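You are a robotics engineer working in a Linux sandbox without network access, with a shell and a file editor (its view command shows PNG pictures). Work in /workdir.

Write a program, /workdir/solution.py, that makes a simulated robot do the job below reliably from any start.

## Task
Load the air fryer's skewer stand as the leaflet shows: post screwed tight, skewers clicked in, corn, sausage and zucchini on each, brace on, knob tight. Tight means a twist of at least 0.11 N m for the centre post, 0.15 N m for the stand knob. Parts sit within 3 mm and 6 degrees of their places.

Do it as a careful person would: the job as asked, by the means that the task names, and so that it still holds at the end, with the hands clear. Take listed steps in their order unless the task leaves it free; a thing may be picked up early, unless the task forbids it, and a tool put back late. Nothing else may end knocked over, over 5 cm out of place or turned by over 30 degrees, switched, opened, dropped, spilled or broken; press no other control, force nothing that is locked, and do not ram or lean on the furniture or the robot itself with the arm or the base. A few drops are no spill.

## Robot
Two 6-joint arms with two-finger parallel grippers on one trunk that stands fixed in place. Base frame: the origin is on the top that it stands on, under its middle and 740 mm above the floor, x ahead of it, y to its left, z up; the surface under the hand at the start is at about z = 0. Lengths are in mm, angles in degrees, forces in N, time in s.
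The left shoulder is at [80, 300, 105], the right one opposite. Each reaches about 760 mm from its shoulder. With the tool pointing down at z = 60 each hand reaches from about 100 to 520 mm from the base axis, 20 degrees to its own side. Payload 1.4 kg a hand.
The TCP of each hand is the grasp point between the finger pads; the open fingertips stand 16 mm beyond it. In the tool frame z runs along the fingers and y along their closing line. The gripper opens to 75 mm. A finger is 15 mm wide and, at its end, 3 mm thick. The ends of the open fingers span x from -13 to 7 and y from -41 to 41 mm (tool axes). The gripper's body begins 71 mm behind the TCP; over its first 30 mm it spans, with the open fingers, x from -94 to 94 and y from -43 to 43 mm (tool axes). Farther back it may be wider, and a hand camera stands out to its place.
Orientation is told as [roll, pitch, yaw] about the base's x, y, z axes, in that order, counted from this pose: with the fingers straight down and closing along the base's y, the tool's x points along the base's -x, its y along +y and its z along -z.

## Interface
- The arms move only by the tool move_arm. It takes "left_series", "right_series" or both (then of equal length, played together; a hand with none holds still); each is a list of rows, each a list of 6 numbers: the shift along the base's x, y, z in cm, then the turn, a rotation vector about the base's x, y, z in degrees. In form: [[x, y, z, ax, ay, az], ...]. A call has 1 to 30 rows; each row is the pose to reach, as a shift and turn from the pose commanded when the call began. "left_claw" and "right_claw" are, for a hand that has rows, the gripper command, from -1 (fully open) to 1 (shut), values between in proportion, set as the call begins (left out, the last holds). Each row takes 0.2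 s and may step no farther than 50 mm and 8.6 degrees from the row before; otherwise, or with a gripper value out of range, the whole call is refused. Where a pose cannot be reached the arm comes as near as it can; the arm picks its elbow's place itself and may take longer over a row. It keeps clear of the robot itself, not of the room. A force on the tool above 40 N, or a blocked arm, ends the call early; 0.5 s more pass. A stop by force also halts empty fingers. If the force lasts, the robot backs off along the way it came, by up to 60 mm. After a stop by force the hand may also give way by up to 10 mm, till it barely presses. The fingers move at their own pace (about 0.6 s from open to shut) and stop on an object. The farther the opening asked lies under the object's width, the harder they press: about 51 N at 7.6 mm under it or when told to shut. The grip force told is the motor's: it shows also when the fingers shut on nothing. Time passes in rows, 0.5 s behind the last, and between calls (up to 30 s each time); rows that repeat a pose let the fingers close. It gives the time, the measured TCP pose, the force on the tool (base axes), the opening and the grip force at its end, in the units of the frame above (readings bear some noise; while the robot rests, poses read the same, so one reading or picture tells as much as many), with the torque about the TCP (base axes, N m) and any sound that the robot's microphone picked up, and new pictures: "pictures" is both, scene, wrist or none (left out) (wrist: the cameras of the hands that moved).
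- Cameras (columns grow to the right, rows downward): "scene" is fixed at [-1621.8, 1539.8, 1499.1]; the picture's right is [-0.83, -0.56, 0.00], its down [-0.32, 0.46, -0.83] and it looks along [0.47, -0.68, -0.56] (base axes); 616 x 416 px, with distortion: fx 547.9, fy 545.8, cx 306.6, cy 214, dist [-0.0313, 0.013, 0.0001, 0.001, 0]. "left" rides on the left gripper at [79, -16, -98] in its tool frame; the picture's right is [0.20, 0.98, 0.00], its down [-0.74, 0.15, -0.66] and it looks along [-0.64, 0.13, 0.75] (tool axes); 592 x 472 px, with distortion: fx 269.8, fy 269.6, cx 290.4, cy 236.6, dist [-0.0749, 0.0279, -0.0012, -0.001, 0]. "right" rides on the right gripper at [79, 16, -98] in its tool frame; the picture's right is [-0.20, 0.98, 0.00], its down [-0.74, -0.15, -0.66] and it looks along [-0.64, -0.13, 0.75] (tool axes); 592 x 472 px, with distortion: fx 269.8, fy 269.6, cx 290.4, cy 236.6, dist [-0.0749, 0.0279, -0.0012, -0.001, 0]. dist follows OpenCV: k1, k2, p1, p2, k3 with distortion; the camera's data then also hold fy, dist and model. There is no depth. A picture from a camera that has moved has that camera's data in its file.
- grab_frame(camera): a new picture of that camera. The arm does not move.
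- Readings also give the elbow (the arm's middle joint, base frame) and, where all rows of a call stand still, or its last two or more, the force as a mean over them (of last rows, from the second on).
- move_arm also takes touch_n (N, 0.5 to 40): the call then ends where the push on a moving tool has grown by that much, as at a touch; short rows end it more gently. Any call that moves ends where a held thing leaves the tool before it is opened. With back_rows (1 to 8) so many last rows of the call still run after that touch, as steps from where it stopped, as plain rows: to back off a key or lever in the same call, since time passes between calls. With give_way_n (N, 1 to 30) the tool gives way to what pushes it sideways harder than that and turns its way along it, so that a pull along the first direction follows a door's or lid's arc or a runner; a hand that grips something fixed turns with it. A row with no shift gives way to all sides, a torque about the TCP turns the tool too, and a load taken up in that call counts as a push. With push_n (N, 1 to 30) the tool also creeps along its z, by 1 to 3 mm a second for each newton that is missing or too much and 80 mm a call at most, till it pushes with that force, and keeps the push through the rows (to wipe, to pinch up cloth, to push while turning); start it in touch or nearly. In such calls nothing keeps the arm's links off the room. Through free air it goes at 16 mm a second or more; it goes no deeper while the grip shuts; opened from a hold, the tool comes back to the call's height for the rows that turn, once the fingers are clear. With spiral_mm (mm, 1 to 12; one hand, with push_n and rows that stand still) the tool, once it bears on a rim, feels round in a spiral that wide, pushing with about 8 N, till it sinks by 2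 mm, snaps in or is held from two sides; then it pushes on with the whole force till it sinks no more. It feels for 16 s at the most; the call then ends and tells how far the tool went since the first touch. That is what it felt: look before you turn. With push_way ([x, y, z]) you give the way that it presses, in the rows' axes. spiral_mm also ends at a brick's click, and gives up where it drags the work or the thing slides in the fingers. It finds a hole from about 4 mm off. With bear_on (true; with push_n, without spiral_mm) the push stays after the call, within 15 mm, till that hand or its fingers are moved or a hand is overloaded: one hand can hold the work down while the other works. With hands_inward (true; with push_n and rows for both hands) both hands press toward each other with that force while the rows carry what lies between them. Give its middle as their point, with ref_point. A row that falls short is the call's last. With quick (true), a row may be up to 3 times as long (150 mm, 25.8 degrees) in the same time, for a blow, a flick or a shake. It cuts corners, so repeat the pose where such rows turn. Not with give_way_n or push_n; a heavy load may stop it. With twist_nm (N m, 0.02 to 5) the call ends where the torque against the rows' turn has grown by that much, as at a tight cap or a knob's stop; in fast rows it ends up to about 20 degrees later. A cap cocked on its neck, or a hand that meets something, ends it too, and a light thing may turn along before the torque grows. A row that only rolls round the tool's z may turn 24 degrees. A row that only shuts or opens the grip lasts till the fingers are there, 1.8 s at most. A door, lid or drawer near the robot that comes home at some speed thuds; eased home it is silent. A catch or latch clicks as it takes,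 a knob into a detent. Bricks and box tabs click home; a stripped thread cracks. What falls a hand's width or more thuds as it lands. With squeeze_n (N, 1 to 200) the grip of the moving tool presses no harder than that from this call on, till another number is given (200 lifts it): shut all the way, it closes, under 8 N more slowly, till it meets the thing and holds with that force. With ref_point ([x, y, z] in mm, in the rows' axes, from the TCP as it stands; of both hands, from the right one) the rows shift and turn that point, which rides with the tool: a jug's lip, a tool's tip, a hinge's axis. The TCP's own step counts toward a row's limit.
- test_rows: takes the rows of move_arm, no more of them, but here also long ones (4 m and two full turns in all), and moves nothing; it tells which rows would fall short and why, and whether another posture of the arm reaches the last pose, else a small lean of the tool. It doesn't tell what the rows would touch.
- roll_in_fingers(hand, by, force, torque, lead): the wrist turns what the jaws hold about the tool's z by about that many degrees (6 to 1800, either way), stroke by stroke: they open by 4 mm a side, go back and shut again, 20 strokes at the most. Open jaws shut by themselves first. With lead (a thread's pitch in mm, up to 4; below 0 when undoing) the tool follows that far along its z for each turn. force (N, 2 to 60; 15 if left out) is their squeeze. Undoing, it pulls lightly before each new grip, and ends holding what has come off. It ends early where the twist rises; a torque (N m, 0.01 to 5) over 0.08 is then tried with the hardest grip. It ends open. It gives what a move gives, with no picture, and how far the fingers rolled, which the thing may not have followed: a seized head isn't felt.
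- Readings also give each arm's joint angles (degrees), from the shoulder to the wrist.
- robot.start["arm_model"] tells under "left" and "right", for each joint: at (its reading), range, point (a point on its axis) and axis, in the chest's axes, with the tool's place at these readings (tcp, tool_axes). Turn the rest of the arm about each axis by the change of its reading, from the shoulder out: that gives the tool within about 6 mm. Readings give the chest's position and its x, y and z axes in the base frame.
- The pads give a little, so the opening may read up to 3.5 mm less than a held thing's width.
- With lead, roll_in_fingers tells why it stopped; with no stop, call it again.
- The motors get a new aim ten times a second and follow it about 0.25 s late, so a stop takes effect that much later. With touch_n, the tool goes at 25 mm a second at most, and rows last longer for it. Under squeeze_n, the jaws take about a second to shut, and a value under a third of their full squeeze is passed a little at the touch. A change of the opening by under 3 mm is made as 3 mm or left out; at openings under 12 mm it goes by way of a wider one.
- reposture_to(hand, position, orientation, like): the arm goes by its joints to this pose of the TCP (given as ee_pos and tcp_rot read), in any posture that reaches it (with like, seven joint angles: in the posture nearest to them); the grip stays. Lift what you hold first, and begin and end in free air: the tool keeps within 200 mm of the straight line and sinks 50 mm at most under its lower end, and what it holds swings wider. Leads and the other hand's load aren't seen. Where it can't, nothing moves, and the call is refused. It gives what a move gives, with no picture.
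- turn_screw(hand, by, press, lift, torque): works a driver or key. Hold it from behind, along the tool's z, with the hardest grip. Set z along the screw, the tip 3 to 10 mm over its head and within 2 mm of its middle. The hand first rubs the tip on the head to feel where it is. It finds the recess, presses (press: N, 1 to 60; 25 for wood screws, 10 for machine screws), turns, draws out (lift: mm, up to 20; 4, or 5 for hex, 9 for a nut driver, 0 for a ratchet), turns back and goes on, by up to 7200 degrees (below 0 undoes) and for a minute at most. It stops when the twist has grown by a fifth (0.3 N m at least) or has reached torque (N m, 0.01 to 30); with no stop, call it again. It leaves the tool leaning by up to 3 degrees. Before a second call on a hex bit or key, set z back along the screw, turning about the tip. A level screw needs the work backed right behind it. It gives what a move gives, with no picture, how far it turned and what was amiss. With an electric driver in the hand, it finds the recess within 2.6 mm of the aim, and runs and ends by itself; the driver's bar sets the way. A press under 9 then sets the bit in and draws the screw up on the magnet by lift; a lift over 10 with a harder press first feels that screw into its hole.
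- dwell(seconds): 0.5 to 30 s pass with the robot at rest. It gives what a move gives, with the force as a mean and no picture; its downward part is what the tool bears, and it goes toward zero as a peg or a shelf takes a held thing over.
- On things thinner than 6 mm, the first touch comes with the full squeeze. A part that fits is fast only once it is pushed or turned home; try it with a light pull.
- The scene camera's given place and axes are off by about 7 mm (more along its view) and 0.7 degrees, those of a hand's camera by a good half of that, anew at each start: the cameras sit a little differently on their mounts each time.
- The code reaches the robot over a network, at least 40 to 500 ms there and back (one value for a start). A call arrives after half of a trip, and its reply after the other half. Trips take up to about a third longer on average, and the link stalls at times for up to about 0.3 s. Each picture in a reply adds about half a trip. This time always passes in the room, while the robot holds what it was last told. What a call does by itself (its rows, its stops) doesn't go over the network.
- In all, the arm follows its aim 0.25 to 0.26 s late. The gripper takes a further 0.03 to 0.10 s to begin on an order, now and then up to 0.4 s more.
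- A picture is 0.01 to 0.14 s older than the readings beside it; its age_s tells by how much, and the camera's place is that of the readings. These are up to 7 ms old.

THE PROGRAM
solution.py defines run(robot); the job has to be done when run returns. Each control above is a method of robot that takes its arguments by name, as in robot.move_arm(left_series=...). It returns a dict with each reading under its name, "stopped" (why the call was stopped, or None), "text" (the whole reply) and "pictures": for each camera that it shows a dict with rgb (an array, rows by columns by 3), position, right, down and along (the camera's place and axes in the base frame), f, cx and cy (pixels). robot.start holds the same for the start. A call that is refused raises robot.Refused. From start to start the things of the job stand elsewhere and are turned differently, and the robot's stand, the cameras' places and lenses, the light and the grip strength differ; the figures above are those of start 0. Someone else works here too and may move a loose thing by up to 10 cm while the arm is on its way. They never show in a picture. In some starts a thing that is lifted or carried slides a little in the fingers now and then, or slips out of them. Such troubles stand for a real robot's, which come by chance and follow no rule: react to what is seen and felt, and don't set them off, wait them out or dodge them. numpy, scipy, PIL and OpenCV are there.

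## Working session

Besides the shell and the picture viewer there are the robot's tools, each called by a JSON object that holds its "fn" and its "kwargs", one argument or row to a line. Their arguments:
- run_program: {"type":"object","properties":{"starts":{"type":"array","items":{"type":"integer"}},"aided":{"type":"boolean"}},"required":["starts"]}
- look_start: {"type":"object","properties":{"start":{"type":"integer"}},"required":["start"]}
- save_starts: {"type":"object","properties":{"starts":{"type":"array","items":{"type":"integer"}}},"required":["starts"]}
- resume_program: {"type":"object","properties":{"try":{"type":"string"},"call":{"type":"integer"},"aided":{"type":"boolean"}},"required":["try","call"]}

Start 0 reads:
clock: 0.0
left_ee_pos: [397.8, 294.9, 135.3]
left_tcp_rot: [-0.6, 0.6, 0.0]
left_wrist_force: [0.9, -1.5, -0.2]
left_ft_torque: [0.02, 0.0, -0.02]
left_gripper_width: 75.0
left_gripper_force: 0.0
left_joint angles: [0.5, 25.6, 0.0, 70.9, 84.1, 89.4, 0.6]
left_elbow: [194.2, 299.1, 342.9]
right_ee_pos: [396.8, -295.0, 131.0]
right_tcp_rot: [0.4, 1.0, 0.0]
right_wrist_force: [0.0, 0.3, 0.1]
right_ft_torque: [0.0, -0.01, -0.01]
right_gripper_width: 75.0
right_gripper_force: 0.0
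right_joint angles: [0.5, 25.6, 0.0, 71.9, 83.4, 89.6, 0.5]
right_elbow: [194.0, -298.9, 343.1]
chest position: [0.0, 0.2, 105.0]
chest axes: [[1.0, 0.0, 0.0], [0.0, 1.0, 0.0], [0.0, 0.0, 1.0]]
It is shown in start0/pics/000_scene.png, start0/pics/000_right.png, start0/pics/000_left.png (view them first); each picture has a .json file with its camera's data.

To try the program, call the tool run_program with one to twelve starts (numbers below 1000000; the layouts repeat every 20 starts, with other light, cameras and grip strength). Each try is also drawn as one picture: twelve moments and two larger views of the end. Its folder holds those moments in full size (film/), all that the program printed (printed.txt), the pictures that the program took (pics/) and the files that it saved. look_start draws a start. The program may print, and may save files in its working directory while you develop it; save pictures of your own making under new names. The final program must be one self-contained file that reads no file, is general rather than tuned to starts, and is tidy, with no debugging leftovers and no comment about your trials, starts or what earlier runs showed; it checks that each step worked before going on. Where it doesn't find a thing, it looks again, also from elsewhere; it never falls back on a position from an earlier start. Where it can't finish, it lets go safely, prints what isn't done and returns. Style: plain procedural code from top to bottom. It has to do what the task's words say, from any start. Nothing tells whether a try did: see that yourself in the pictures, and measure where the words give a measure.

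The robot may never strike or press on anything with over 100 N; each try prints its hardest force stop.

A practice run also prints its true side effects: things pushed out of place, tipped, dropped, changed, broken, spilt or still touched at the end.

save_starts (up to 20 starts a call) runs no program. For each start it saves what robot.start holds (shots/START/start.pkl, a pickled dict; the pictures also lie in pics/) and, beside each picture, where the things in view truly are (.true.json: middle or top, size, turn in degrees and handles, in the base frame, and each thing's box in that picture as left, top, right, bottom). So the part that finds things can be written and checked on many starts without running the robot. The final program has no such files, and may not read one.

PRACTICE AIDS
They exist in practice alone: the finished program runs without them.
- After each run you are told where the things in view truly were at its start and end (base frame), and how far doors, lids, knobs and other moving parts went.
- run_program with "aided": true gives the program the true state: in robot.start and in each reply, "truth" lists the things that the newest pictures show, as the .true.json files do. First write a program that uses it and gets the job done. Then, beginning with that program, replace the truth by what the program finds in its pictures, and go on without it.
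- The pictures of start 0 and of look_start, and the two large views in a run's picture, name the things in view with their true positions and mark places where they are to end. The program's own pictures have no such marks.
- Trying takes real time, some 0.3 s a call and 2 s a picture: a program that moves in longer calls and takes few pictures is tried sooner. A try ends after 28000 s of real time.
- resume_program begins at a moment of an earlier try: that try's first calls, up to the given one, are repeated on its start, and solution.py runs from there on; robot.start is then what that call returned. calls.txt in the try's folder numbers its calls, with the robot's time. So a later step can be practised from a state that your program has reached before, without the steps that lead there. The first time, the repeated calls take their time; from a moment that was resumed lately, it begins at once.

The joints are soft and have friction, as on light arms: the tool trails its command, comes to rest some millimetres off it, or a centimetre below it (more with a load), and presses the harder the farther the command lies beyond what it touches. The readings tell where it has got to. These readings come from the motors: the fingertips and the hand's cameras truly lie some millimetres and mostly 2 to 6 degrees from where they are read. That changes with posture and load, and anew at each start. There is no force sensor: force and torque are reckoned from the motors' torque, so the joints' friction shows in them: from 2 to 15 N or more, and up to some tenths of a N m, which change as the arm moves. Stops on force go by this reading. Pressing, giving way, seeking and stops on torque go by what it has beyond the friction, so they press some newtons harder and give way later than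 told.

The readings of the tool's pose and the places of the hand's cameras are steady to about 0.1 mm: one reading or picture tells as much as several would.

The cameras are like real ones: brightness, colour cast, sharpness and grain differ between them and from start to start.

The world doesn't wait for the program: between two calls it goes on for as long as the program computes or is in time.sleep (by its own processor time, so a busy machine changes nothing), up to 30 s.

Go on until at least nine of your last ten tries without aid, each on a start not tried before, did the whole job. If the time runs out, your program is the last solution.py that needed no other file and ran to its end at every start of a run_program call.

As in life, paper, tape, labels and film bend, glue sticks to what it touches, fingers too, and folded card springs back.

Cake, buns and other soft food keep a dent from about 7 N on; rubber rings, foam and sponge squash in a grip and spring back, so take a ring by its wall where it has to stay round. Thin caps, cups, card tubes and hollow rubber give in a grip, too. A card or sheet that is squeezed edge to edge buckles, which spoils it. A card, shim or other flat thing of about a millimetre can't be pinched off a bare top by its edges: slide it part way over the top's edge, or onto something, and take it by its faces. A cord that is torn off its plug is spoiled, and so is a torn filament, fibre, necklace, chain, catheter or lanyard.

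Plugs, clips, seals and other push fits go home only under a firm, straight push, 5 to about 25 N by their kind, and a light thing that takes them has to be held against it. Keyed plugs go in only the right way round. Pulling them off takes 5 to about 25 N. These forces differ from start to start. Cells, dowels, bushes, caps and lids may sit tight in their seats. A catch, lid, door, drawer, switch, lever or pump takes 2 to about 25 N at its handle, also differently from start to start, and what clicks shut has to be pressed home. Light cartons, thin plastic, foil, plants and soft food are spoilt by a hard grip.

```bash
cd /workdir; ls -laR . | head -50; cat start0/pics/*.json; nproc; free -g; python3 -c "import cv2, scipy, numpy; print(cv2.__version__, scipy.__version__, numpy.__version__)"
```

```text
.:
total 16
drwxr-xr-x  4 agent agent 4096 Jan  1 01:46 .
drwxr-xr-x 22 root  root  4096 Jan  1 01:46 ..
drwxr-xr-x  2 agent agent 4096 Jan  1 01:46 pics
drwxr-xr-x  3 agent agent 4096 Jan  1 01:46 start0

./pics:
total 8
drwxr-xr-x 2 agent agent 4096 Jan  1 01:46 .
drwxr-xr-x 4 agent agent 4096 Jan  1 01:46 ..

./start0:
total 12
drwxr-xr-x 3 agent agent 4096 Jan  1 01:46 .
drwxr-xr-x 4 agent agent 4096 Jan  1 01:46 ..
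drwxr-xr-x 2 agent agent 4096 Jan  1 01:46 pics

./start0/pics:
total 1116
drwxr-xr-x 2 agent agent   4096 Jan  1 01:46 .
drwxr-xr-x 3 agent agent   4096 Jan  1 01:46 ..
-rw-r--r-- 1 agent agent    274 Jan  1  1970 000_left.json
-rw-r--r-- 1 agent agent 424926 Jan  1  1970 000_left.png
-rw-r--r-- 1 agent agent    275 Jan  1  1970 000_right.json
-rw-r--r-- 1 agent agent 381940 Jan  1  1970 000_right.png
-rw-r--r-- 1 agent agent    276 Jan  1  1970 000_scene.json
-rw-r--r-- 1 agent agent 307878 Jan  1  1970 000_scene.png
{"position": [320.6, 280.1, 234.1], "right": [-0.2046, 0.9788, -0.0085], "down": [0.7454, 0.1614, 0.6468], "along": [0.6345, 0.126, -0.7626], "f": 269.8, "cx": 290.4, "cy": 236.6, "fy": 269.6, "dist": [-0.0749, 0.0279, -0.0012, -0.001, 0], "model": "radial", "age_s": 0.093}{"position": [319.4, -279.3, 231.1], "right": [0.202, 0.9794, 0.0028], "down": [0.7504, -0.1566, 0.6422], "along": [0.6293, -0.1277, -0.7666], "f": 269.8, "cx": 290.4, "cy": 236.6, "fy": 269.6, "dist": [-0.0749, 0.0279, -0.0012, -0.001, 0], "model": "radial", "age_s": 0.075}{"position": [-1621.8, 1539.8, 1499.1], "right": [-0.8269, -0.5623, 0.0], "down": [-0.3157, 0.4642, -0.8276], "along": [0.4654, -0.6843, -0.5614], "f": 547.9, "cx": 306.6, "cy": 214.0, "fy": 545.8, "dist": [-0.0313, 0.013, 0.0001, 0.001, 0], "model": "radial", "age_s": 0.071}2
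               total        used        free      shared  buff/cache   available
Mem:               3           0           3           0           0           3
Swap:              0           0           0
4.12.0 1.16.1 2.3.5
```

View /workdir/start0/pics/000_scene.png

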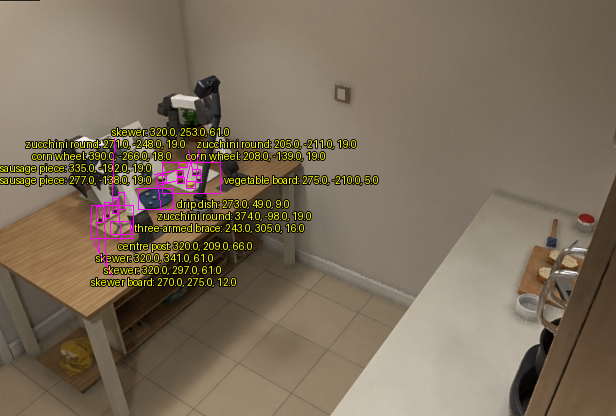

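View /workdir/start0/pics/000_right.png

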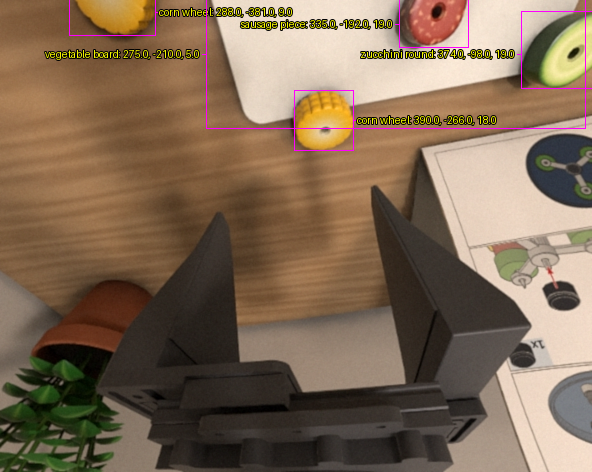

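View /workdir/start0/pics/000_left.png

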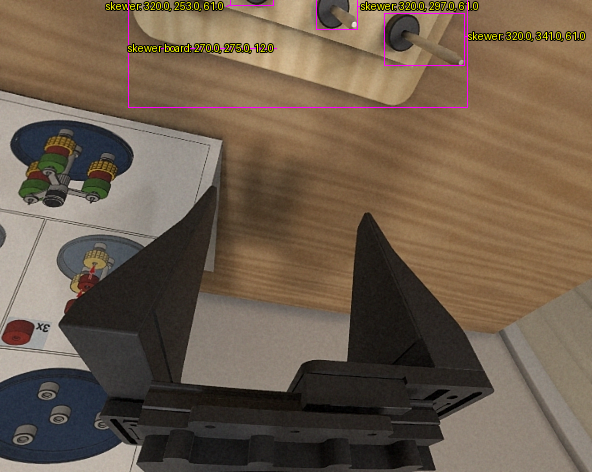

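{"fn": "save_starts", "kwargs": {
  "starts": [0,1,2,3,4,5,6,7,8,9,10,11,12,13,14,15,16,17,18,19]
}}

```text
shots/0: start.pkl, pics/000_scene.true.json, pics/000_right.true.json, pics/000_left.true.json
shots/1: start.pkl, pics/000_scene.true.json, pics/000_right.true.json, pics/000_left.true.json
shots/2: start.pkl, pics/000_scene.true.json, pics/000_right.true.json, pics/000_left.true.json
shots/3: start.pkl, pics/000_scene.true.json, pics/000_right.true.json, pics/000_left.true.json
shots/4: start.pkl, pics/000_scene.true.json, pics/000_right.true.json, pics/000_left.true.json
shots/5: start.pkl, pics/000_scene.true.json, pics/000_right.true.json, pics/000_left.true.json
shots/6: start.pkl, pics/000_scene.true.json, pics/000_right.true.json, pics/000_left.true.json
shots/7: start.pkl, pics/000_scene.true.json, pics/000_right.true.json, pics/000_left.true.json
shots/8: start.pkl, pics/000_scene.true.json, pics/000_right.true.json, pics/000_left.true.json
shots/9: start.pkl, pics/000_scene.true.json, pics/000_right.true.json, pics/000_left.true.json
shots/10: start.pkl, pics/000_scene.true.json, pics/000_right.true.json, pics/000_left.true.json
shots/11: start.pkl, pics/000_scene.true.json, pics/000_right.true.json, pics/000_left.true.json
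shots/12: start.pkl, pics/000_scene.true.json, pics/000_right.true.json, pics/000_left.true.json
shots/13: start.pkl, pics/000_scene.true.json, pics/000_right.true.json, pics/000_left.true.json
shots/14: start.pkl, pics/000_scene.true.json, pics/000_right.true.json, pics/000_left.true.json
shots/15: start.pkl, pics/000_scene.true.json, pics/000_right.true.json, pics/000_left.true.json
shots/16: start.pkl, pics/000_scene.true.json, pics/000_right.true.json, pics/000_left.true.json
shots/17: start.pkl, pics/000_scene.true.json, pics/000_right.true.json, pics/000_left.true.json
shots/18: start.pkl, pics/000_scene.true.json, pics/000_right.true.json, pics/000_left.true.json
shots/19: start.pkl, pics/000_scene.true.json, pics/000_right.true.json, pics/000_left.true.json
```

```bash
cd /workdir; ls shots/0 shots/0/pics; cat shots/0/pics/000_scene.true.json; echo; python3 -c "
import pickle
d=pickle.load(open('shots/0/start.pkl','rb'))
for k,v in d.items():
    if k=='pictures':
        for c,p in v.items(): print(c,{a:(b if a!='rgb' else b.shape) for a,b in p.items()})
    else: print(k,':',v)
"
```

```text
shots/0:
pics
start.pkl

shots/0/pics:
000_left.json
000_left.png
000_left.true.json
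000_right.json
000_right.png
000_right.true.json
000_scene.json
000_scene.png
000_scene.true.json
{"time_s": 0.0, "things": [{"name": "drip dish", "centre": [273.0, 49.0, 9.0], "size": [180.0, 180.0, 18.0], "yaw": -93.0, "tilt": 0, "foot_top_z": [0.0, 18.0], "box": [138, 188, 173, 209]}, {"name": "corn wheel", "centre": [208.0, -139.0, 19.0], "size": [44.0, 42.0, 18.0], "yaw": -84.0, "tilt": 0, "foot_top_z": [10.0, 28.0], "box": [186, 181, 195, 188]}, {"name": "corn wheel", "centre": [288.0, -381.0, 9.0], "size": [44.0, 42.0, 18.0], "yaw": -127.0, "tilt": 0, "foot_top_z": [0.0, 18.0]}, {"name": "corn wheel", "centre": [390.0, -266.0, 18.0], "size": [44.0, 42.0, 18.0], "yaw": -87.0, "tilt": 26, "foot_top_z": [0.0, 35.0], "box": [178, 162, 187, 167]}, {"name": "sausage piece", "centre": [277.0, -138.0, 19.0], "size": [34.0, 32.0, 18.0], "yaw": 53.0, "tilt": 0, "foot_top_z": [10.0, 28.0], "box": [177, 177, 184, 183]}, {"name": "sausage piece", "centre": [335.0, -192.0, 19.0], "size": [34.0, 32.0, 18.0], "yaw": 80.0, "tilt": 0, "foot_top_z": [10.0, 28.0], "box": [177, 170, 183, 176]}, {"name": "zucchini round", "centre": [205.0, -211.0, 19.0], "size": [40.0, 38.0, 18.0], "yaw": -70.0, "tilt": 0, "foot_top_z": [10.0, 28.0], "box": [196, 175, 201, 182]}, {"name": "zucchini round", "centre": [271.0, -248.0, 19.0], "size": [40.0, 38.0, 18.0], "yaw": -86.0, "tilt": 0, "foot_top_z": [10.0, 28.0], "box": [192, 169, 200, 175]}, {"name": "zucchini round", "centre": [374.0, -98.0, 19.0], "size": [40.0, 38.0, 18.0], "yaw": 116.0, "tilt": 0, "foot_top_z": [10.0, 28.0], "box": [157, 175, 166, 182]}, {"name": "three-armed brace", "centre": [243.0, 305.0, 16.0], "size": [109.0, 98.0, 12.0], "yaw": -90.0, "tilt": 0, "foot_top_z": [10.0, 22.0], "box": [110, 221, 130, 234]}, {"name": "centre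 post", "centre": [320.0, 209.0, 66.0], "size": [22.0, 22.0, 106.0], "yaw": -90.0, "tilt": 0, "foot_top_z": [13.0, 119.0], "box": [118, 192, 124, 209]}, {"name": "skewer", "centre": [320.0, 341.0, 61.0], "size": [18.0, 18.0, 96.0], "yaw": -90.0, "tilt": 0, "foot_top_z": [13.0, 109.0], "box": [96, 206, 102, 222]}, {"name": "skewer", "centre": [320.0, 297.0, 61.0], "size": [18.0, 18.0, 96.0], "yaw": -90.0, "tilt": 0, "foot_top_z": [13.0, 109.0], "box": [104, 202, 109, 218]}, {"name": "skewer", "centre": [320.0, 253.0, 61.0], "size": [18.0, 18.0, 96.0], "yaw": -90.0, "tilt": 0, "foot_top_z": [13.0, 109.0], "box": [112, 198, 117, 213]}, {"name": "skewer board", "centre": [270.0, 275.0, 12.0], "size": [200.0, 190.0, 23.0], "yaw": -90.0, "tilt": 0, "foot_top_z": [0.0, 23.0], "box": [91, 205, 133, 238]}, {"name": "vegetable board", "centre": [275.0, -210.0, 5.0], "size": [230.0, 220.0, 10.0], "yaw": -90.0, "tilt": 0, "foot_top_z": [0.0, 10.0], "box": [162, 162, 220, 193]}]}
stopped : None
text : clock: 0.0
left_ee_pos: [397.8, 294.9, 135.3]
left_tcp_rot: [-0.6, 0.6, 0.0]
left_wrist_force: [0.9, -1.5, -0.2]
left_ft_torque: [0.02, 0.0, -0.02]
left_gripper_width: 75.0
left_gripper_force: 0.0
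left_joint angles: [0.5, 25.6, 0.0, 70.9, 84.1, 89.4, 0.6]
left_elbow: [194.2, 299.1, 342.9]
right_ee_pos: [396.8, -295.0, 131.0]
right_tcp_rot: [0.4, 1.0, 0.0]
right_wrist_force: [0.0, 0.3, 0.1]
right_ft_torque: [0.0, -0.01, -0.01]
right_gripper_width: 75.0
right_gripper_force: 0.0
right_joint angles: [0.5, 25.6, 0.0, 71.9, 83.4, 89.6, 0.5]
right_elbow: [194.0, -298.9, 343.1]
chest position: [0.0, 0.2, 105.0]
chest axes: [[1.0, 0.0, 0.0], [0.0, 1.0, 0.0], [0.0, 0.0, 1.0]]
clock : 0.0
left_ee_pos : [397.8, 294.9, 135.3]
left_tcp_rot : [-0.6, 0.6, 0.0]
left_wrist_force : [0.9, -1.5, -0.2]
left_ft_torque : [0.02, 0.0, -0.02]
left_gripper_width : 75.0
left_gripper_force : 0.0
left_joint angles : [0.5, 25.6, 0.0, 70.9, 84.1, 89.4, 0.6]
left_elbow : [194.2, 299.1, 342.9]
right_ee_pos : [396.8, -295.0, 131.0]
right_tcp_rot : [0.4, 1.0, 0.0]
right_wrist_force : [0.0, 0.3, 0.1]
right_ft_torque : [0.0, -0.01, -0.01]
right_gripper_width : 75.0
right_gripper_force : 0.0
right_joint angles : [0.5, 25.6, 0.0, 71.9, 83.4, 89.6, 0.5]
right_elbow : [194.0, -298.9, 343.1]
chest position : [0.0, 0.2, 105.0]
chest axes : [[1.0, 0.0, 0.0], [0.0, 1.0, 0.0], [0.0, 0.0, 1.0]]
scene {'position': array([-1621.8,  1539.8,  1499.1]), 'right': array([-0.8269, -0.5623,  0.    ]), 'down': array([-0.3157,  0.4642, -0.8276]), 'along': array([ 0.4654, -0.6843, -0.5614]), 'f': 547.9, 'cx': 306.6, 'cy': 214.0, 'fy': 545.8, 'dist': array([-0.0313,  0.013 ,  0.0001,  0.001 ,  0.    ]), 'model': 'radial', 'age_s': 0.071, 'rgb': (416, 616, 3)}
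right {'position': array([ 319.4, -279.3,  231.1]), 'right': array([0.202 , 0.9794, 0.0028]), 'down': array([ 0.7504, -0.1566,  0.6422]), 'along': array([ 0.6293, -0.1277, -0.7666]), 'f': 269.8, 'cx': 290.4, 'cy': 236.6, 'fy': 269.6, 'dist': array([-0.0749,  0.0279, -0.0012, -0.001 ,  0.    ]), 'model': 'radial', 'age_s': 0.075, 'rgb': (472, 592, 3)}
left {'position': array([320.6, 280.1, 234.1]), 'right': array([-0.2046,  0.9788, -0.0085]), 'down': array([0.7454, 0.1614, 0.6468]), 'along': array([ 0.6345,  0.126 , -0.7626]), 'f': 269.8, 'cx': 290.4, 'cy': 236.6, 'fy': 269.6, 'dist': array([-0.0749,  0.0279, -0.0012, -0.001 ,  0.    ]), 'model': 'radial', 'age_s': 0.093, 'rgb': (472, 592, 3)}
arm_model : {'left': {'at': [0.51, 25.58, 0.0, 70.9, 84.11, 89.4, 0.56], 'range': [[-148.0, 173.0], [-88.0, 118.0], [0.0, 0.0], [2.0, 175.0], [-88.0, 88.0], [2.0, 178.0], [-118.0, 118.0]], 'point': [[60.0, 300.0, -40.9], [80.0, 299.8, 0.0], [80.0, 299.8, 0.0], [194.0, 298.8, 238.2], [444.2, 296.5, 270.1], [482.9, 296.2, 195.7], [443.0, 296.2, 160.9]], 'axis': [[0.0, 0.0, -1.0], [0.009, 1.0, 0.0], [0.0, 0.0, 0.0], [0.009, 1.0, 0.0], [0.009, 1.0, 0.0], [0.9999, -0.009, -0.0103], [0.0104, 0.0104, 0.9999]], 'slides': [False, False, False, False, False, False, False], 'tcp': [397.7, 294.8, 30.3], 'tool_axes': [[-0.9999, -0.0008, 0.0104], [-0.0009, 0.9999, -0.0104], [-0.0104, -0.0104, -0.9999]]}, 'right': {'at': [0.54, 25.63, 0.0, 71.93, 83.45, 89.55, 0.54], 'range': [[-148.0, 173.0], [-88.0, 118.0], [0.0, 0.0], [2.0, 175.0], [-88.0, 88.0], [2.0, 178.0], [-118.0, 118.0]], 'point': [[60.0, -300.0, -40.9], [80.0, -299.8, 0.0], [80.0, -299.8, 0.0], [194.2, -298.7, 238.1], [445.0, -296.4, 265.3], [483.1, -296.0, 190.6], [443.0, -296.1, 156.0]], 'axis': [[0.0, 0.0, 1.0], [-0.0094, 1.0, 0.0], [0.0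, 0.0, 0.0], [-0.0094, 1.0, 0.0], [-0.0094, 1.0, 0.0], [-0.9998, -0.0094, 0.0176], [-0.0177, 0.0076, -0.9998]], 'slides': [False, False, False, False, False, False, False], 'tcp': [396.7, -295.1, 25.8], 'tool_axes': [[-0.9998, 0.0, 0.0177], [0.0001, 1.0, 0.0076], [-0.0177, 0.0076, -0.9998]]}}
```

View /workdir/shots/0/pics/000_scene.png

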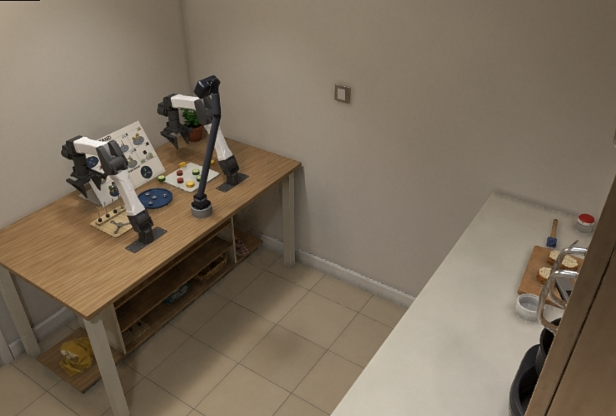

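```bash
cd /workdir; python3 -c "
import json
for s in range(20):
    T={}
    for c in ['scene','left','right']:
        for t in json.load(open(f'shots/{s}/pics/000_{c}.true.json'))['things']:
            T[(t['name'],tuple(t['centre']))]=t
    print('== start',s, json.load(open(f'shots/{s}/pics/000_scene.json'))['position'])
    if s<4:
      for k,t in sorted(T.items()):
        print('  ',t['name'],t['centre'],t['size'],t['yaw'],t['tilt'],t['foot_top_z'], {a:b for a,b in t.items() if a not in ('name','centre','size','yaw','tilt','foot_top_z','box')})
    else:
      print('; '.join(f\"{t['name'][:7]} {int(t['centre'][0])},{int(t['centre'][1])},{int(t['centre'][2])}\"+(f' y{int(t[\"yaw\"])}' if t['name'][:4] in ('drip','thre','vege') or 'board' in t['name'] else '')+(f' T{t[\"tilt\"]}' if t['tilt'] else '') for k,t in sorted(T.items())))
"
```

```text
== start 0 [-1621.8, 1539.8, 1499.1]
   centre post [320.0, 209.0, 66.0] [22.0, 22.0, 106.0] -90.0 0 [13.0, 119.0] {}
   corn wheel [208.0, -139.0, 19.0] [44.0, 42.0, 18.0] -84.0 0 [10.0, 28.0] {}
   corn wheel [288.0, -381.0, 9.0] [44.0, 42.0, 18.0] -127.0 0 [0.0, 18.0] {}
   corn wheel [390.0, -266.0, 18.0] [44.0, 42.0, 18.0] -87.0 26 [0.0, 35.0] {}
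   drip dish [273.0, 49.0, 9.0] [180.0, 180.0, 18.0] -93.0 0 [0.0, 18.0] {}
   sausage piece [277.0, -138.0, 19.0] [34.0, 32.0, 18.0] 53.0 0 [10.0, 28.0] {}
   sausage piece [335.0, -192.0, 19.0] [34.0, 32.0, 18.0] 80.0 0 [10.0, 28.0] {}
   skewer [320.0, 253.0, 61.0] [18.0, 18.0, 96.0] -90.0 0 [13.0, 109.0] {}
   skewer [320.0, 297.0, 61.0] [18.0, 18.0, 96.0] -90.0 0 [13.0, 109.0] {}
   skewer [320.0, 341.0, 61.0] [18.0, 18.0, 96.0] -90.0 0 [13.0, 109.0] {}
   skewer board [270.0, 275.0, 12.0] [200.0, 190.0, 23.0] -90.0 0 [0.0, 23.0] {}
   three-armed brace [243.0, 305.0, 16.0] [109.0, 98.0, 12.0] -90.0 0 [10.0, 22.0] {}
   vegetable board [275.0, -210.0, 5.0] [230.0, 220.0, 10.0] -90.0 0 [0.0, 10.0] {}
   zucchini round [205.0, -211.0, 19.0] [40.0, 38.0, 18.0] -70.0 0 [10.0, 28.0] {}
   zucchini round [271.0, -248.0, 19.0] [40.0, 38.0, 18.0] -86.0 0 [10.0, 28.0] {}
   zucchini round [374.0, -98.0, 19.0] [40.0, 38.0, 18.0] 116.0 0 [10.0, 28.0] {}
== start 1 [-1536.8, 1649.7, 1361.2]
   corn wheel [208.0, -189.0, 19.0] [44.0, 42.0, 18.0] -84.0 0 [10.0, 28.0] {}
   corn wheel [268.0, -431.0, 9.0] [44.0, 42.0, 18.0] -130.0 0 [0.0, 18.0] {}
   corn wheel [307.0, -328.0, 19.0] [44.0, 42.0, 18.0] 81.0 0 [10.0, 28.0] {}
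   drip dish [269.0, 0.0, 9.0] [180.0, 180.0, 18.0] -91.0 0 [0.0, 18.0] {}
   sausage piece [176.0, -340.0, 19.0] [34.0, 32.0, 18.0] -172.0 0 [10.0, 28.0] {}
   sausage piece [277.0, -188.0, 19.0] [34.0, 32.0, 18.0] 53.0 0 [10.0, 28.0] {}
   sausage piece [396.0, -286.0, 15.0] [34.0, 32.0, 18.0] 83.0 24 [-1.0, 31.0] {}
   skewer [320.0, 203.0, 61.0] [18.0, 18.0, 96.0] -90.0 0 [13.0, 109.0] {}
   skewer [320.0, 247.0, 61.0] [18.0, 18.0, 96.0] -90.0 0 [13.0, 109.0] {}
   skewer [320.0, 291.0, 61.0] [18.0, 18.0, 96.0] -90.0 0 [13.0, 109.0] {}
   skewer board [270.0, 225.0, 12.0] [200.0, 190.0, 23.0] -90.0 0 [0.0, 23.0] {}
   stand knob [370.0, 127.0, 15.0] [30.0, 29.0, 18.0] -96.0 32 [-3.0, 34.0] {}
   three-armed brace [246.0, 372.0, 9.0] [109.0, 98.0, 12.0] 87.0 7 [-5.0, 24.0] {}
   vegetable board [275.0, -260.0, 5.0] [230.0, 220.0, 10.0] -90.0 0 [0.0, 10.0] {}
   zucchini round [336.0, -414.0, 9.0] [40.0, 38.0, 18.0] -11.0 0 [0.0, 18.0] {}
   zucchini round [355.0, -140.0, 18.0] [40.0, 38.0, 18.0] -2.0 30 [0.0, 35.0] {}
== start 2 [-1022.4, 1488.7, 1133.0]
   centre post [370.0, 109.0, 66.0] [22.0, 22.0, 106.0] -90.0 0 [13.0, 119.0] {}
   corn wheel [258.0, -239.0, 19.0] [44.0, 42.0, 18.0] -84.0 0 [10.0, 28.0] {}
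   corn wheel [332.0, -381.0, 19.0] [44.0, 42.0, 18.0] 82.0 0 [10.0, 28.0] {}
   corn wheel [364.0, -455.0, 9.0] [44.0, 42.0, 18.0] -43.0 0 [0.0, 18.0] {}
   drip dish [298.0, -79.0, 9.0] [180.0, 180.0, 18.0] -95.0 0 [0.0, 18.0] {}
   sausage piece [261.0, -456.0, 9.0] [34.0, 32.0, 18.0] 22.0 0 [0.0, 18.0] {}
   sausage piece [320.0, -314.0, 19.0] [34.0, 32.0, 18.0] -111.0 0 [10.0, 28.0] {}
   sausage piece [346.0, -231.0, 19.0] [34.0, 32.0, 18.0] 65.0 0 [10.0, 28.0] {}
   skewer [370.0, 153.0, 61.0] [18.0, 18.0, 96.0] -90.0 0 [13.0, 109.0] {}
   skewer [370.0, 197.0, 61.0] [18.0, 18.0, 96.0] -90.0 0 [13.0, 109.0] {}
   skewer [370.0, 241.0, 61.0] [18.0, 18.0, 96.0] -90.0 0 [13.0, 109.0] {}
   stand knob [415.0, 72.0, 15.0] [30.0, 29.0, 18.0] 109.0 33 [-2.0, 33.0] {}
   three-armed brace [272.0, 248.0, 16.0] [109.0, 98.0, 12.0] -126.0 0 [10.0, 22.0] {}
   zucchini round [255.0, -311.0, 19.0] [40.0, 38.0, 18.0] -70.0 0 [10.0, 28.0] {}
   zucchini round [427.0, -228.0, 19.0] [40.0, 38.0, 18.0] 57.0 0 [10.0, 28.0] {}
   zucchini round [443.0, -453.0, 9.0] [40.0, 38.0, 18.0] -93.0 0 [0.0, 18.0] {}
== start 3 [-1469.1, 1132.3, 1414.1]
   centre post [370.0, 209.0, 66.0] [22.0, 22.0, 106.0] -90.0 0 [13.0, 119.0] {}
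   corn wheel [162.0, -75.0, 9.0] [44.0, 42.0, 18.0] 138.0 0 [0.0, 18.0] {}
   corn wheel [249.0, -376.0, 9.0] [44.0, 42.0, 18.0] -47.0 0 [0.0, 18.0] {}
   corn wheel [330.0, -217.0, 19.0] [44.0, 42.0, 18.0] 35.0 0 [10.0, 28.0] {}
   drip dish [302.0, 19.0, 9.0] [180.0, 180.0, 18.0] -92.0 0 [0.0, 18.0] {}
   sausage piece [327.0, -138.0, 19.0] [34.0, 32.0, 18.0] 53.0 0 [10.0, 28.0] {}
   sausage piece [395.0, -277.0, 19.0] [34.0, 32.0, 18.0] -177.0 0 [10.0, 28.0] {}
   skewer [370.0, 253.0, 61.0] [18.0, 18.0, 96.0] -90.0 0 [13.0, 109.0] {}
   skewer [370.0, 297.0, 61.0] [18.0, 18.0, 96.0] -90.0 0 [13.0, 109.0] {}
   skewer [370.0, 341.0, 61.0] [18.0, 18.0, 96.0] -90.0 0 [13.0, 109.0] {}
   skewer board [320.0, 275.0, 12.0] [200.0, 190.0, 23.0] -90.0 0 [0.0, 23.0] {}
   stand knob [424.0, 206.0, 15.0] [30.0, 29.0, 18.0] 35.0 29 [-3.0, 33.0] {}
   three-armed brace [293.0, 305.0, 16.0] [109.0, 98.0, 12.0] -90.0 0 [10.0, 22.0] {}
   zucchini round [255.0, -211.0, 19.0] [40.0, 38.0, 18.0] -70.0 0 [10.0, 28.0] {}
   zucchini round [385.0, -382.0, 9.0] [40.0, 38.0, 18.0] 147.0 0 [0.0, 18.0] {}
   zucchini round [394.0, -139.0, 19.0] [40.0, 38.0, 18.0] 172.0 0 [10.0, 28.0] {}
== start 4 [-1517.4, 1358.9, 1093.9]
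centre  370,159,66; corn wh 182,-127,9; corn wh 294,-402,9; corn wh 436,-385,15 T18; drip di 323,1,9 y-89; sausage 327,-188,19; sausage 400,-311,19; skewer 370,203,61; skewer 370,247,61; skewer 370,291,61; skewer  320,225,12 y-90; skewer  569,3,133; three-a 272,281,16 y-173; vegetab 325,-260,5 y-90; zucchin 327,-331,19; zucchin 409,-176,19
== start 5 [-1341.3, 1301.7, 1395.8]
centre  370,259,66; corn wh 258,-89,19; corn wh 323,-159,19; corn wh 420,-165,19; drip di 307,81,9 y-87; sausage 327,-88,19; sausage 439,-308,9; skewer 370,303,61; skewer 370,347,61; skewer 370,391,61; skewer  320,325,12 y-90; stand k 377,213,15 T25; three-a 250,416,18 y173 T13; zucchin 255,-161,19; zucchin 309,-288,15 T20; zucchin 420,-60,19
== start 6 [-1612.5, 845.4, 1461.3]
centre  320,59,66; corn wh 208,-289,19; corn wh 319,-411,19; corn wh 364,-496,14 T14; drip di 248,-114,9 y-90; sausage 161,-487,9; sausage 277,-288,19; sausage 395,-381,15 T26; skewer 320,103,61; skewer 320,147,61; skewer 320,191,61; stand k 235,63,19; three-a 243,155,16 y-90; vegetab 275,-360,5 y-90; zucchin 232,-485,16 T22; zucchin 344,-289,19
== start 7 [-1497.0, 1574.8, 670.9]
basil p 625,-611,125; centre  370,159,66; corn wh 320,-414,9; corn wh 329,-338,19; drip di 324,-15,9 y-98; sausage 327,-188,19; sausage 403,-251,19; skewer 370,203,61; skewer 370,247,61; skewer 370,291,61; skewer  320,225,12 y-90; skewer  582,83,133; three-a 271,294,16 y31; vegetab 325,-260,5 y-90; zucchin 408,-182,19; zucchin 434,-411,9
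== start 8 [-854.0, 1594.6, 1073.3]
centre  370,159,66; corn wh 258,-189,19; corn wh 316,-260,19; corn wh 340,-410,9; drip di 295,-15,9 y-79; sausage 327,-188,19; sausage 388,-248,19; skewer 370,203,61; skewer 370,247,61; skewer 370,291,61; stand k 285,163,19; three-a 262,296,16 y-6; vegetab 325,-260,5 y-90; zucchin 255,-261,19; zucchin 327,-331,19; zucchin 394,-189,19
== start 9 [-1599.5, 1422.8, 885.5]
centre  370,159,66; corn wh 258,-189,19; corn wh 295,-421,9; corn wh 328,-265,19; drip di 320,-10,9 y-90; sausage 327,-188,19; sausage 393,-261,19; skewer 370,203,61; skewer 370,247,61; skewer 370,291,61; skewer  320,225,12 y-90; stand k 423,127,15 T27; three-a 254,306,16 y69; vegetab 325,-260,5 y-90; zucchin 396,-134,15 T21; zucchin 399,-201,19
== start 10 [-521.8, 1471.0, 1311.8]
centre  330,212,66; corn wh 208,-139,19; corn wh 320,-371,9; corn wh 376,-185,19; drip di 262,31,9 y-88; sausage 160,-337,9; sausage 277,-138,19; sausage 305,-201,19; skewer 329,344,61; skewer 330,256,61; skewer 330,300,61; stand k 245,216,19; three-a 230,327,16 y-156; zucchin 205,-211,19; zucchin 277,-281,19; zucchin 349,-107,19
== start 11 [-1237.4, 2136.6, 1544.6]
centre  320,159,66; corn wh 208,-189,19; corn wh 321,-305,19; corn wh 398,-292,15 T19; drip di 258,-12,9 y-93; sausage 277,-188,19; skewer 320,203,61; skewer 320,247,61; skewer 320,291,61; skewer  270,225,12 y-90; skewer  515,-15,133; three-a 230,266,16 y-173; vegetab 275,-260,5 y-90; zucchin 205,-261,19; zucchin 338,-417,9; zucchin 344,-149,19
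== start 12 [-1668.6, 1466.6, 793.1]
centre  370,209,66; corn wh 258,-139,19; corn wh 296,-287,19; corn wh 428,-346,14 T14; drip di 320,54,9 y-93; sausage 327,-138,19; sausage 393,-211,19; skewer 370,253,61; skewer 370,297,61; skewer 370,341,61; skewer  320,275,12 y-90; skewer  563,111,133; three-a 274,356,16 y-167; vegetab 325,-210,5 y-90; zucchin 313,-371,9; zucchin 418,-90,17 T28
== start 13 [-1087.6, 1285.0, 1413.2]
centre  370,159,66; corn wh 258,-189,19; corn wh 323,-259,19; corn wh 406,-277,19; drip di 311,4,9 y-85; sausage 325,-385,15 T25; sausage 327,-188,19; skewer 370,203,61; skewer 370,247,61; skewer 370,291,61; skewer  320,225,12 y-90; three-a 279,332,16 y7; vegetab 325,-260,5 y-90; zucchin 255,-261,19; zucchin 406,-140,17 T30; zucchin 422,-413,9
== start 14 [-1558.8, 1181.9, 1265.8]
centre  370,159,66; corn wh 258,-189,19; corn wh 358,-289,19; corn wh 426,-336,19; drip di 315,8,9 y-85; sausage 298,-349,19; sausage 327,-188,19; skewer 370,203,61; skewer 370,247,61; skewer 370,291,61; skewer  320,225,12 y-90; three-a 293,255,16 y-90; vegetab 325,-260,5 y-90; zucchin 255,-261,19; zucchin 321,-428,9; zucchin 393,-149,19
== start 15 [-1581.9, 903.3, 1486.4]
centre  320,109,66; corn wh 208,-239,19; corn wh 283,-339,19; corn wh 315,-460,9; drip di 256,-84,9 y-93; sausage 165,-450,9; sausage 277,-238,19; sausage 364,-297,19; skewer 320,153,61; skewer 320,197,61; skewer 320,241,61; stand k 360,112,19; three-a 215,311,11 y18 T9; zucchin 205,-311,19; zucchin 337,-218,19; zucchin 391,-456,9
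== start 16 [-1039.2, 1503.7, 1126.4]
corn wh 217,-237,19; corn wh 283,-306,19; corn wh 369,-351,19; drip di 275,-71,9 y-89; sausage 304,-438,14 T19; skewer 320,153,61; skewer 320,197,61; skewer 320,241,61; skewer  270,175,12 y-90; skewer  525,-75,133; stand k 364,97,19; three-a 243,205,16 y-90; vegetab 285,-306,5 y-89; zucchin 215,-308,19; zucchin 287,-378,19; zucchin 366,-214,19
== start 17 [-82.0, 19.8, 632.3]
centre  370,259,66; corn wh 258,-89,19; corn wh 323,-159,19; corn wh 416,-224,19; drip di 295,81,9 y-97; sausage 243,-325,9; sausage 327,-88,19; sausage 416,-320,9; skewer 370,303,61; skewer 370,347,61; skewer 370,391,61; stand k 285,263,19; three-a 265,406,16 y17; zucchin 255,-161,19; zucchin 299,-328,9; zucchin 394,-89,19
== start 18 [-1078.1, 1703.0, 1555.9]
centre  329,215,66; corn wh 208,-139,19; corn wh 212,-378,9; corn wh 357,-335,16 T20; drip di 265,69,9 y-90; sausage 277,-138,19; sausage 286,-321,19; skewer 324,347,61; skewer 325,303,61; skewer 327,259,61; skewer  276,279,12 y-88; stand k 244,216,19; three-a 214,384,15 y145 T8; zucchin 122,-84,9; zucchin 254,-230,19; zucchin 360,-88,17 T25
== start 19 [-1413.6, 2144.9, 1418.4]
centre  370,159,66; corn wh 258,-189,19; corn wh 323,-259,19; corn wh 445,-327,16 T20; drip di 311,-16,9 y-87; sausage 327,-188,19; sausage 424,-246,19; skewer 370,203,61; skewer 370,247,61; skewer 370,291,61; stand k 285,163,19; three-a 356,382,6 y-92; vegetab 325,-260,5 y-90; zucchin 255,-261,19; zucchin 387,-433,9; zucchin 394,-189,19
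```

```bash
cd /workdir; python3 -c "
import cv2,numpy as np
ims=[]
for s in range(20):
    ims.append(cv2.resize(cv2.imread(f'shots/{s}/pics/000_scene.png'),(400,270),interpolation=cv2.INTER_AREA))
cv2.imwrite('pics/all_scene.png',np.vstack([np.hstack(ims[i*4:i*4+4]) for i in range(5)]))
"
```

```text
(no output)
```

View /workdir/pics/all_scene.png

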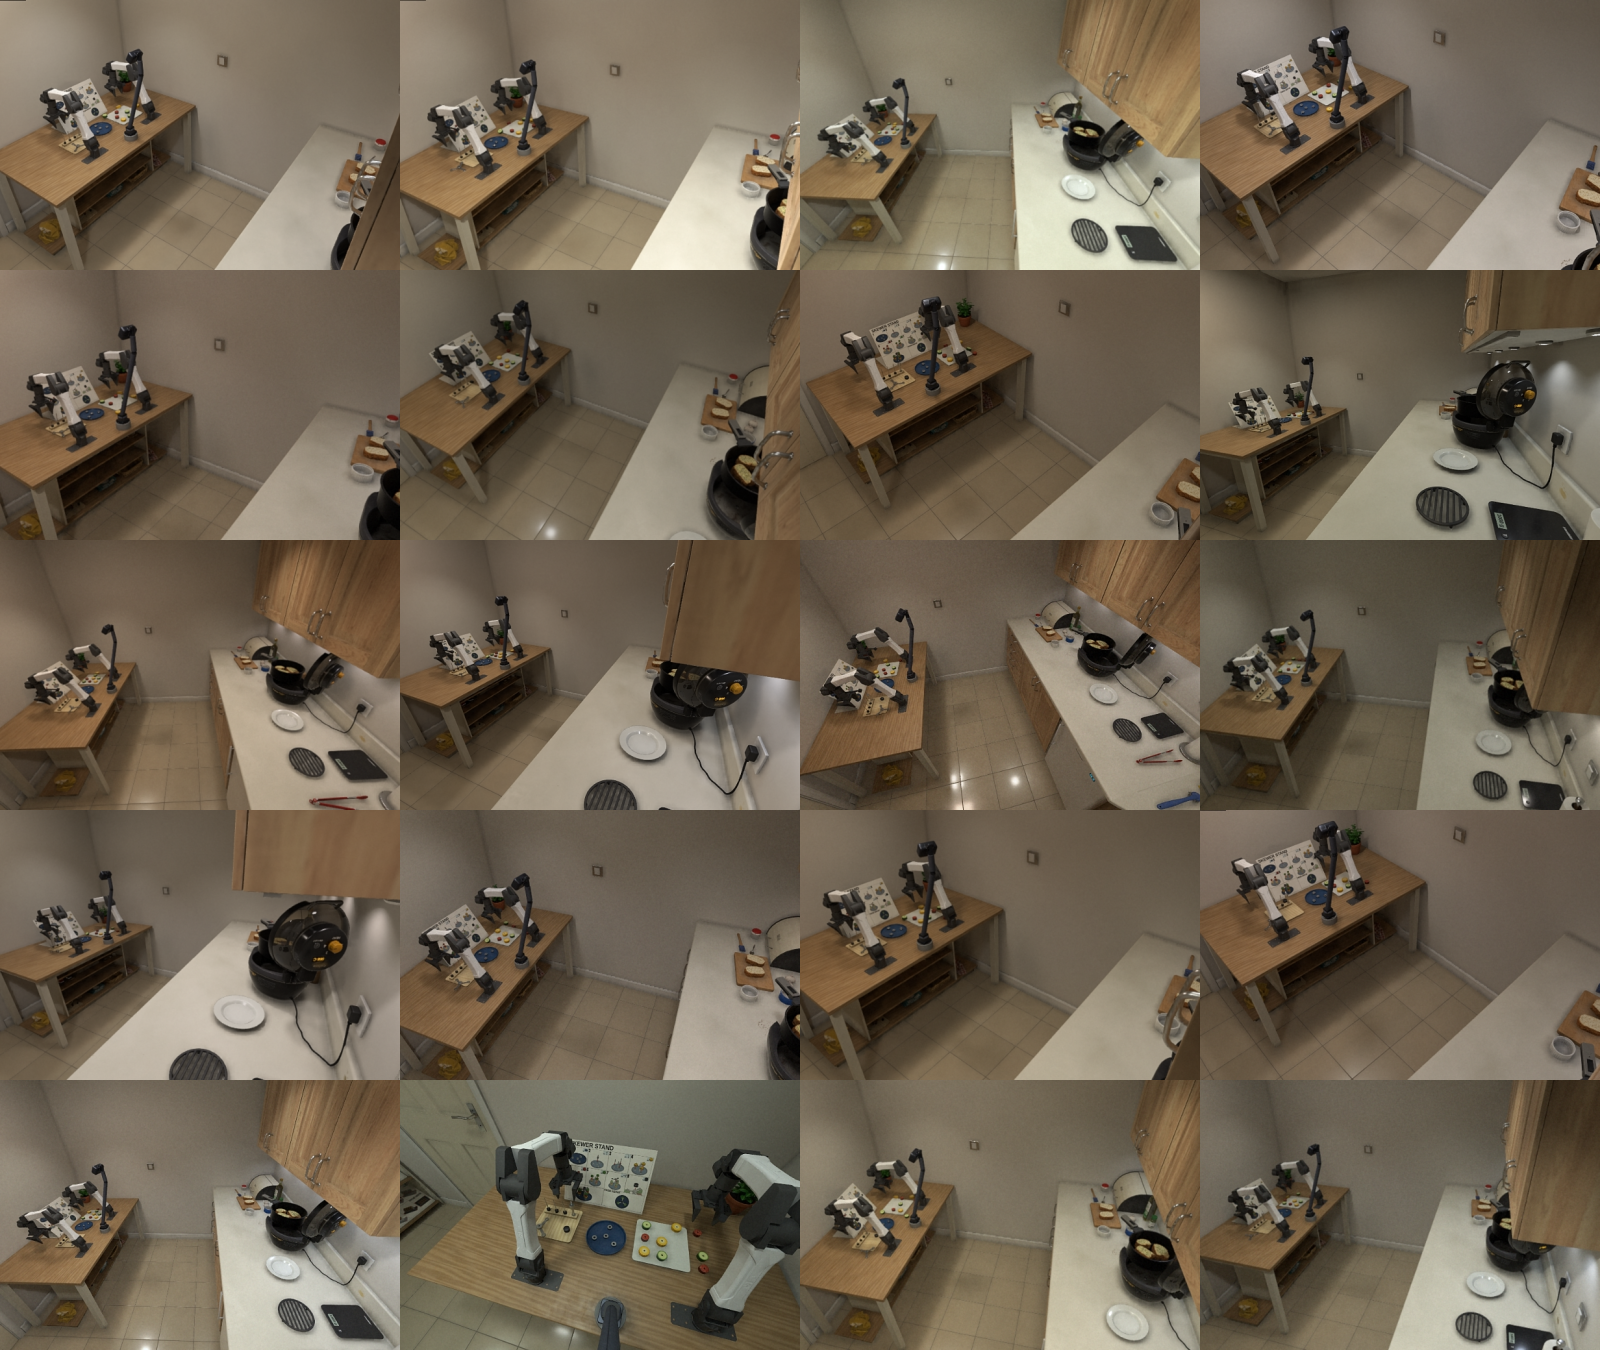

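```bash
cd /workdir; python3 -c "
import cv2
im=cv2.imread('shots/17/pics/000_scene.png')
cv2.imwrite('pics/a.png',cv2.resize(im[40:300,150:520],None,fx=3.5,fy=3.5,interpolation=cv2.INTER_CUBIC))
import pickle
for s in range(20):
    d=pickle.load(open(f'shots/{s}/start.pkl','rb'))
    p=d['pictures']['left']
    print(s,d['left_ee_pos'],d['left_tcp_rot'],d['right_ee_pos'],d['right_tcp_rot'],d['chest position'],p['f'],p['cx'],p['cy'],p['rgb'].shape,p['dist'][:2], d['pictures']['right']['f'], d['arm_model']['left']['point'][0])
"
```

```text
0 [397.8, 294.9, 135.3] [-0.6, 0.6, 0.0] [396.8, -295.0, 131.0] [0.4, 1.0, 0.0] [0.0, 0.2, 105.0] 269.8 290.4 236.6 (472, 592, 3) [-0.0749  0.0279] 269.8 [60.0, 300.0, -40.9]
1 [396.8, 295.8, 128.2] [-0.4, 1.0, 0.1] [392.9, -295.3, 122.5] [0.5, 1.8, -0.1] [-0.0, 0.0, 105.1] 269.8 290.4 236.6 (472, 592, 3) [-0.0749  0.0279] 269.8 [60.0, 300.0, -40.9]
2 [393.7, 296.1, 115.4] [-0.3, 1.7, 0.2] [398.2, -295.7, 119.2] [0.4, 1.5, -0.2] [-0.0, -0.1, 104.8] 269.8 290.4 236.6 (472, 592, 3) [-0.0749  0.0279] 269.8 [60.0, 300.0, -40.9]
3 [397.7, 295.1, 111.1] [-0.4, 0.8, 0.1] [397.2, -295.6, 119.4] [0.3, 1.7, -0.3] [-0.1, -0.0, 105.0] 269.8 290.4 236.6 (472, 592, 3) [-0.0749  0.0279] 269.8 [60.0, 300.0, -40.9]
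4 [396.3, 295.5, 113.5] [-0.5, 1.0, 0.2] [397.6, -295.1, 119.2] [0.4, 1.7, -0.2] [-0.1, 0.1, 104.9] 269.8 290.4 236.6 (472, 592, 3) [-0.0749  0.0279] 269.8 [60.0, 300.0, -40.9]
5 [397.1, 297.3, 112.7] [-0.4, 0.8, 0.4] [396.2, -295.9, 119.5] [0.3, 2.0, -0.3] [0.1, -0.1, 105.0] 269.8 290.4 236.6 (472, 592, 3) [-0.0749  0.0279] 269.8 [60.0, 300.0, -40.9]
6 [395.8, 295.1, 112.9] [-0.5, 1.2, 0.1] [397.7, -295.2, 119.3] [0.3, 1.7, 0.0] [-0.0, 0.1, 104.9] 269.8 290.4 236.6 (472, 592, 3) [-0.0749  0.0279] 269.8 [60.0, 300.0, -40.9]
7 [396.6, 294.8, 112.7] [-0.4, 1.1, 0.1] [396.4, -295.4, 119.8] [0.3, 2.0, -0.2] [0.0, -0.0, 105.0] 269.8 290.4 236.6 (472, 592, 3) [-0.0749  0.0279] 269.8 [60.0, 300.0, -40.9]
8 [396.6, 295.8, 112.9] [-0.3, 1.0, 0.2] [397.9, -295.0, 119.1] [0.5, 1.6, -0.1] [-0.1, 0.2, 104.9] 269.8 290.4 236.6 (472, 592, 3) [-0.0749  0.0279] 269.8 [60.0, 300.0, -40.9]
9 [397.4, 294.4, 112.8] [-0.6, 0.9, 0.1] [397.1, -294.9, 119.0] [0.6, 1.9, 0.1] [0.1, 0.1, 105.0] 269.8 290.4 236.6 (472, 592, 3) [-0.0749  0.0279] 269.8 [60.0, 300.0, -40.9]
10 [396.4, 295.4, 112.1] [-0.4, 1.0, 0.2] [396.8, -295.7, 118.6] [0.4, 1.9, -0.3] [0.0, -0.0, 105.0] 269.8 290.4 236.6 (472, 592, 3) [-0.0749  0.0279] 269.8 [60.0, 300.0, -40.9]
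11 [395.6, 294.9, 120.7] [-0.4, 1.3, 0.1] [398.5, -295.1, 114.6] [0.4, 0.6, -0.1] [-0.1, -0.1, 104.9] 269.8 290.4 236.6 (472, 592, 3) [-0.0749  0.0279] 269.8 [60.0, 300.0, -40.9]
12 [397.1, 294.6, 112.5] [-0.5, 0.9, 0.1] [397.4, -295.6, 118.7] [0.4, 1.8, 0.1] [0.0, -0.0, 104.9] 269.8 290.4 236.6 (472, 592, 3) [-0.0749  0.0279] 269.8 [60.0, 300.0, -40.9]
13 [394.4, 295.6, 112.9] [-0.3, 1.5, 0.2] [398.4, -295.8, 119.0] [0.4, 1.4, 0.1] [0.0, 0.2, 105.0] 269.8 290.4 236.6 (472, 592, 3) [-0.0749  0.0279] 269.8 [60.0, 300.0, -40.9]
14 [396.1, 294.8, 112.7] [-0.5, 1.1, 0.0] [396.7, -295.8, 119.0] [0.3, 2.0, -0.3] [0.2, -0.1, 105.0] 269.8 290.4 236.6 (472, 592, 3) [-0.0749  0.0279] 269.8 [60.0, 300.0, -40.9]
15 [398.0, 295.5, 104.2] [-0.4, 0.7, 0.2] [397.7, -298.4, 119.2] [-0.7, 1.7, 0.1] [0.0, -0.1, 105.1] 269.8 290.4 236.6 (472, 592, 3) [-0.0749  0.0279] 269.8 [60.0, 300.0, -40.9]
16 [392.2, 295.3, 113.0] [-0.4, 2.1, 0.1] [397.3, -295.1, 119.0] [0.5, 1.8, -0.3] [-0.0, -0.0, 105.2] 269.8 290.4 236.6 (472, 592, 3) [-0.0749  0.0279] 269.8 [60.0, 300.0, -40.9]
17 [395.3, 295.8, 112.5] [-0.5, 1.3, 0.1] [397.4, -294.9, 119.2] [0.4, 1.7, 0.0] [-0.2, -0.3, 104.9] 269.8 290.4 236.6 (472, 592, 3) [-0.0749  0.0279] 269.8 [60.0, 300.0, -40.9]
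18 [395.9, 295.1, 112.9] [-0.4, 1.1, 0.1] [398.3, -295.0, 119.1] [0.6, 1.4, 0.0] [0.2, 0.0, 105.1] 269.8 290.4 236.6 (472, 592, 3) [-0.0749  0.0279] 269.8 [60.0, 300.0, -40.9]
19 [396.7, 295.1, 113.8] [-0.6, 0.9, 0.2] [395.1, -295.2, 120.6] [0.5, 2.2, -0.2] [-0.1, -0.1, 104.9] 269.8 290.4 236.6 (472, 592, 3) [-0.0749  0.0279] 269.8 [60.0, 300.0, -40.9]
```

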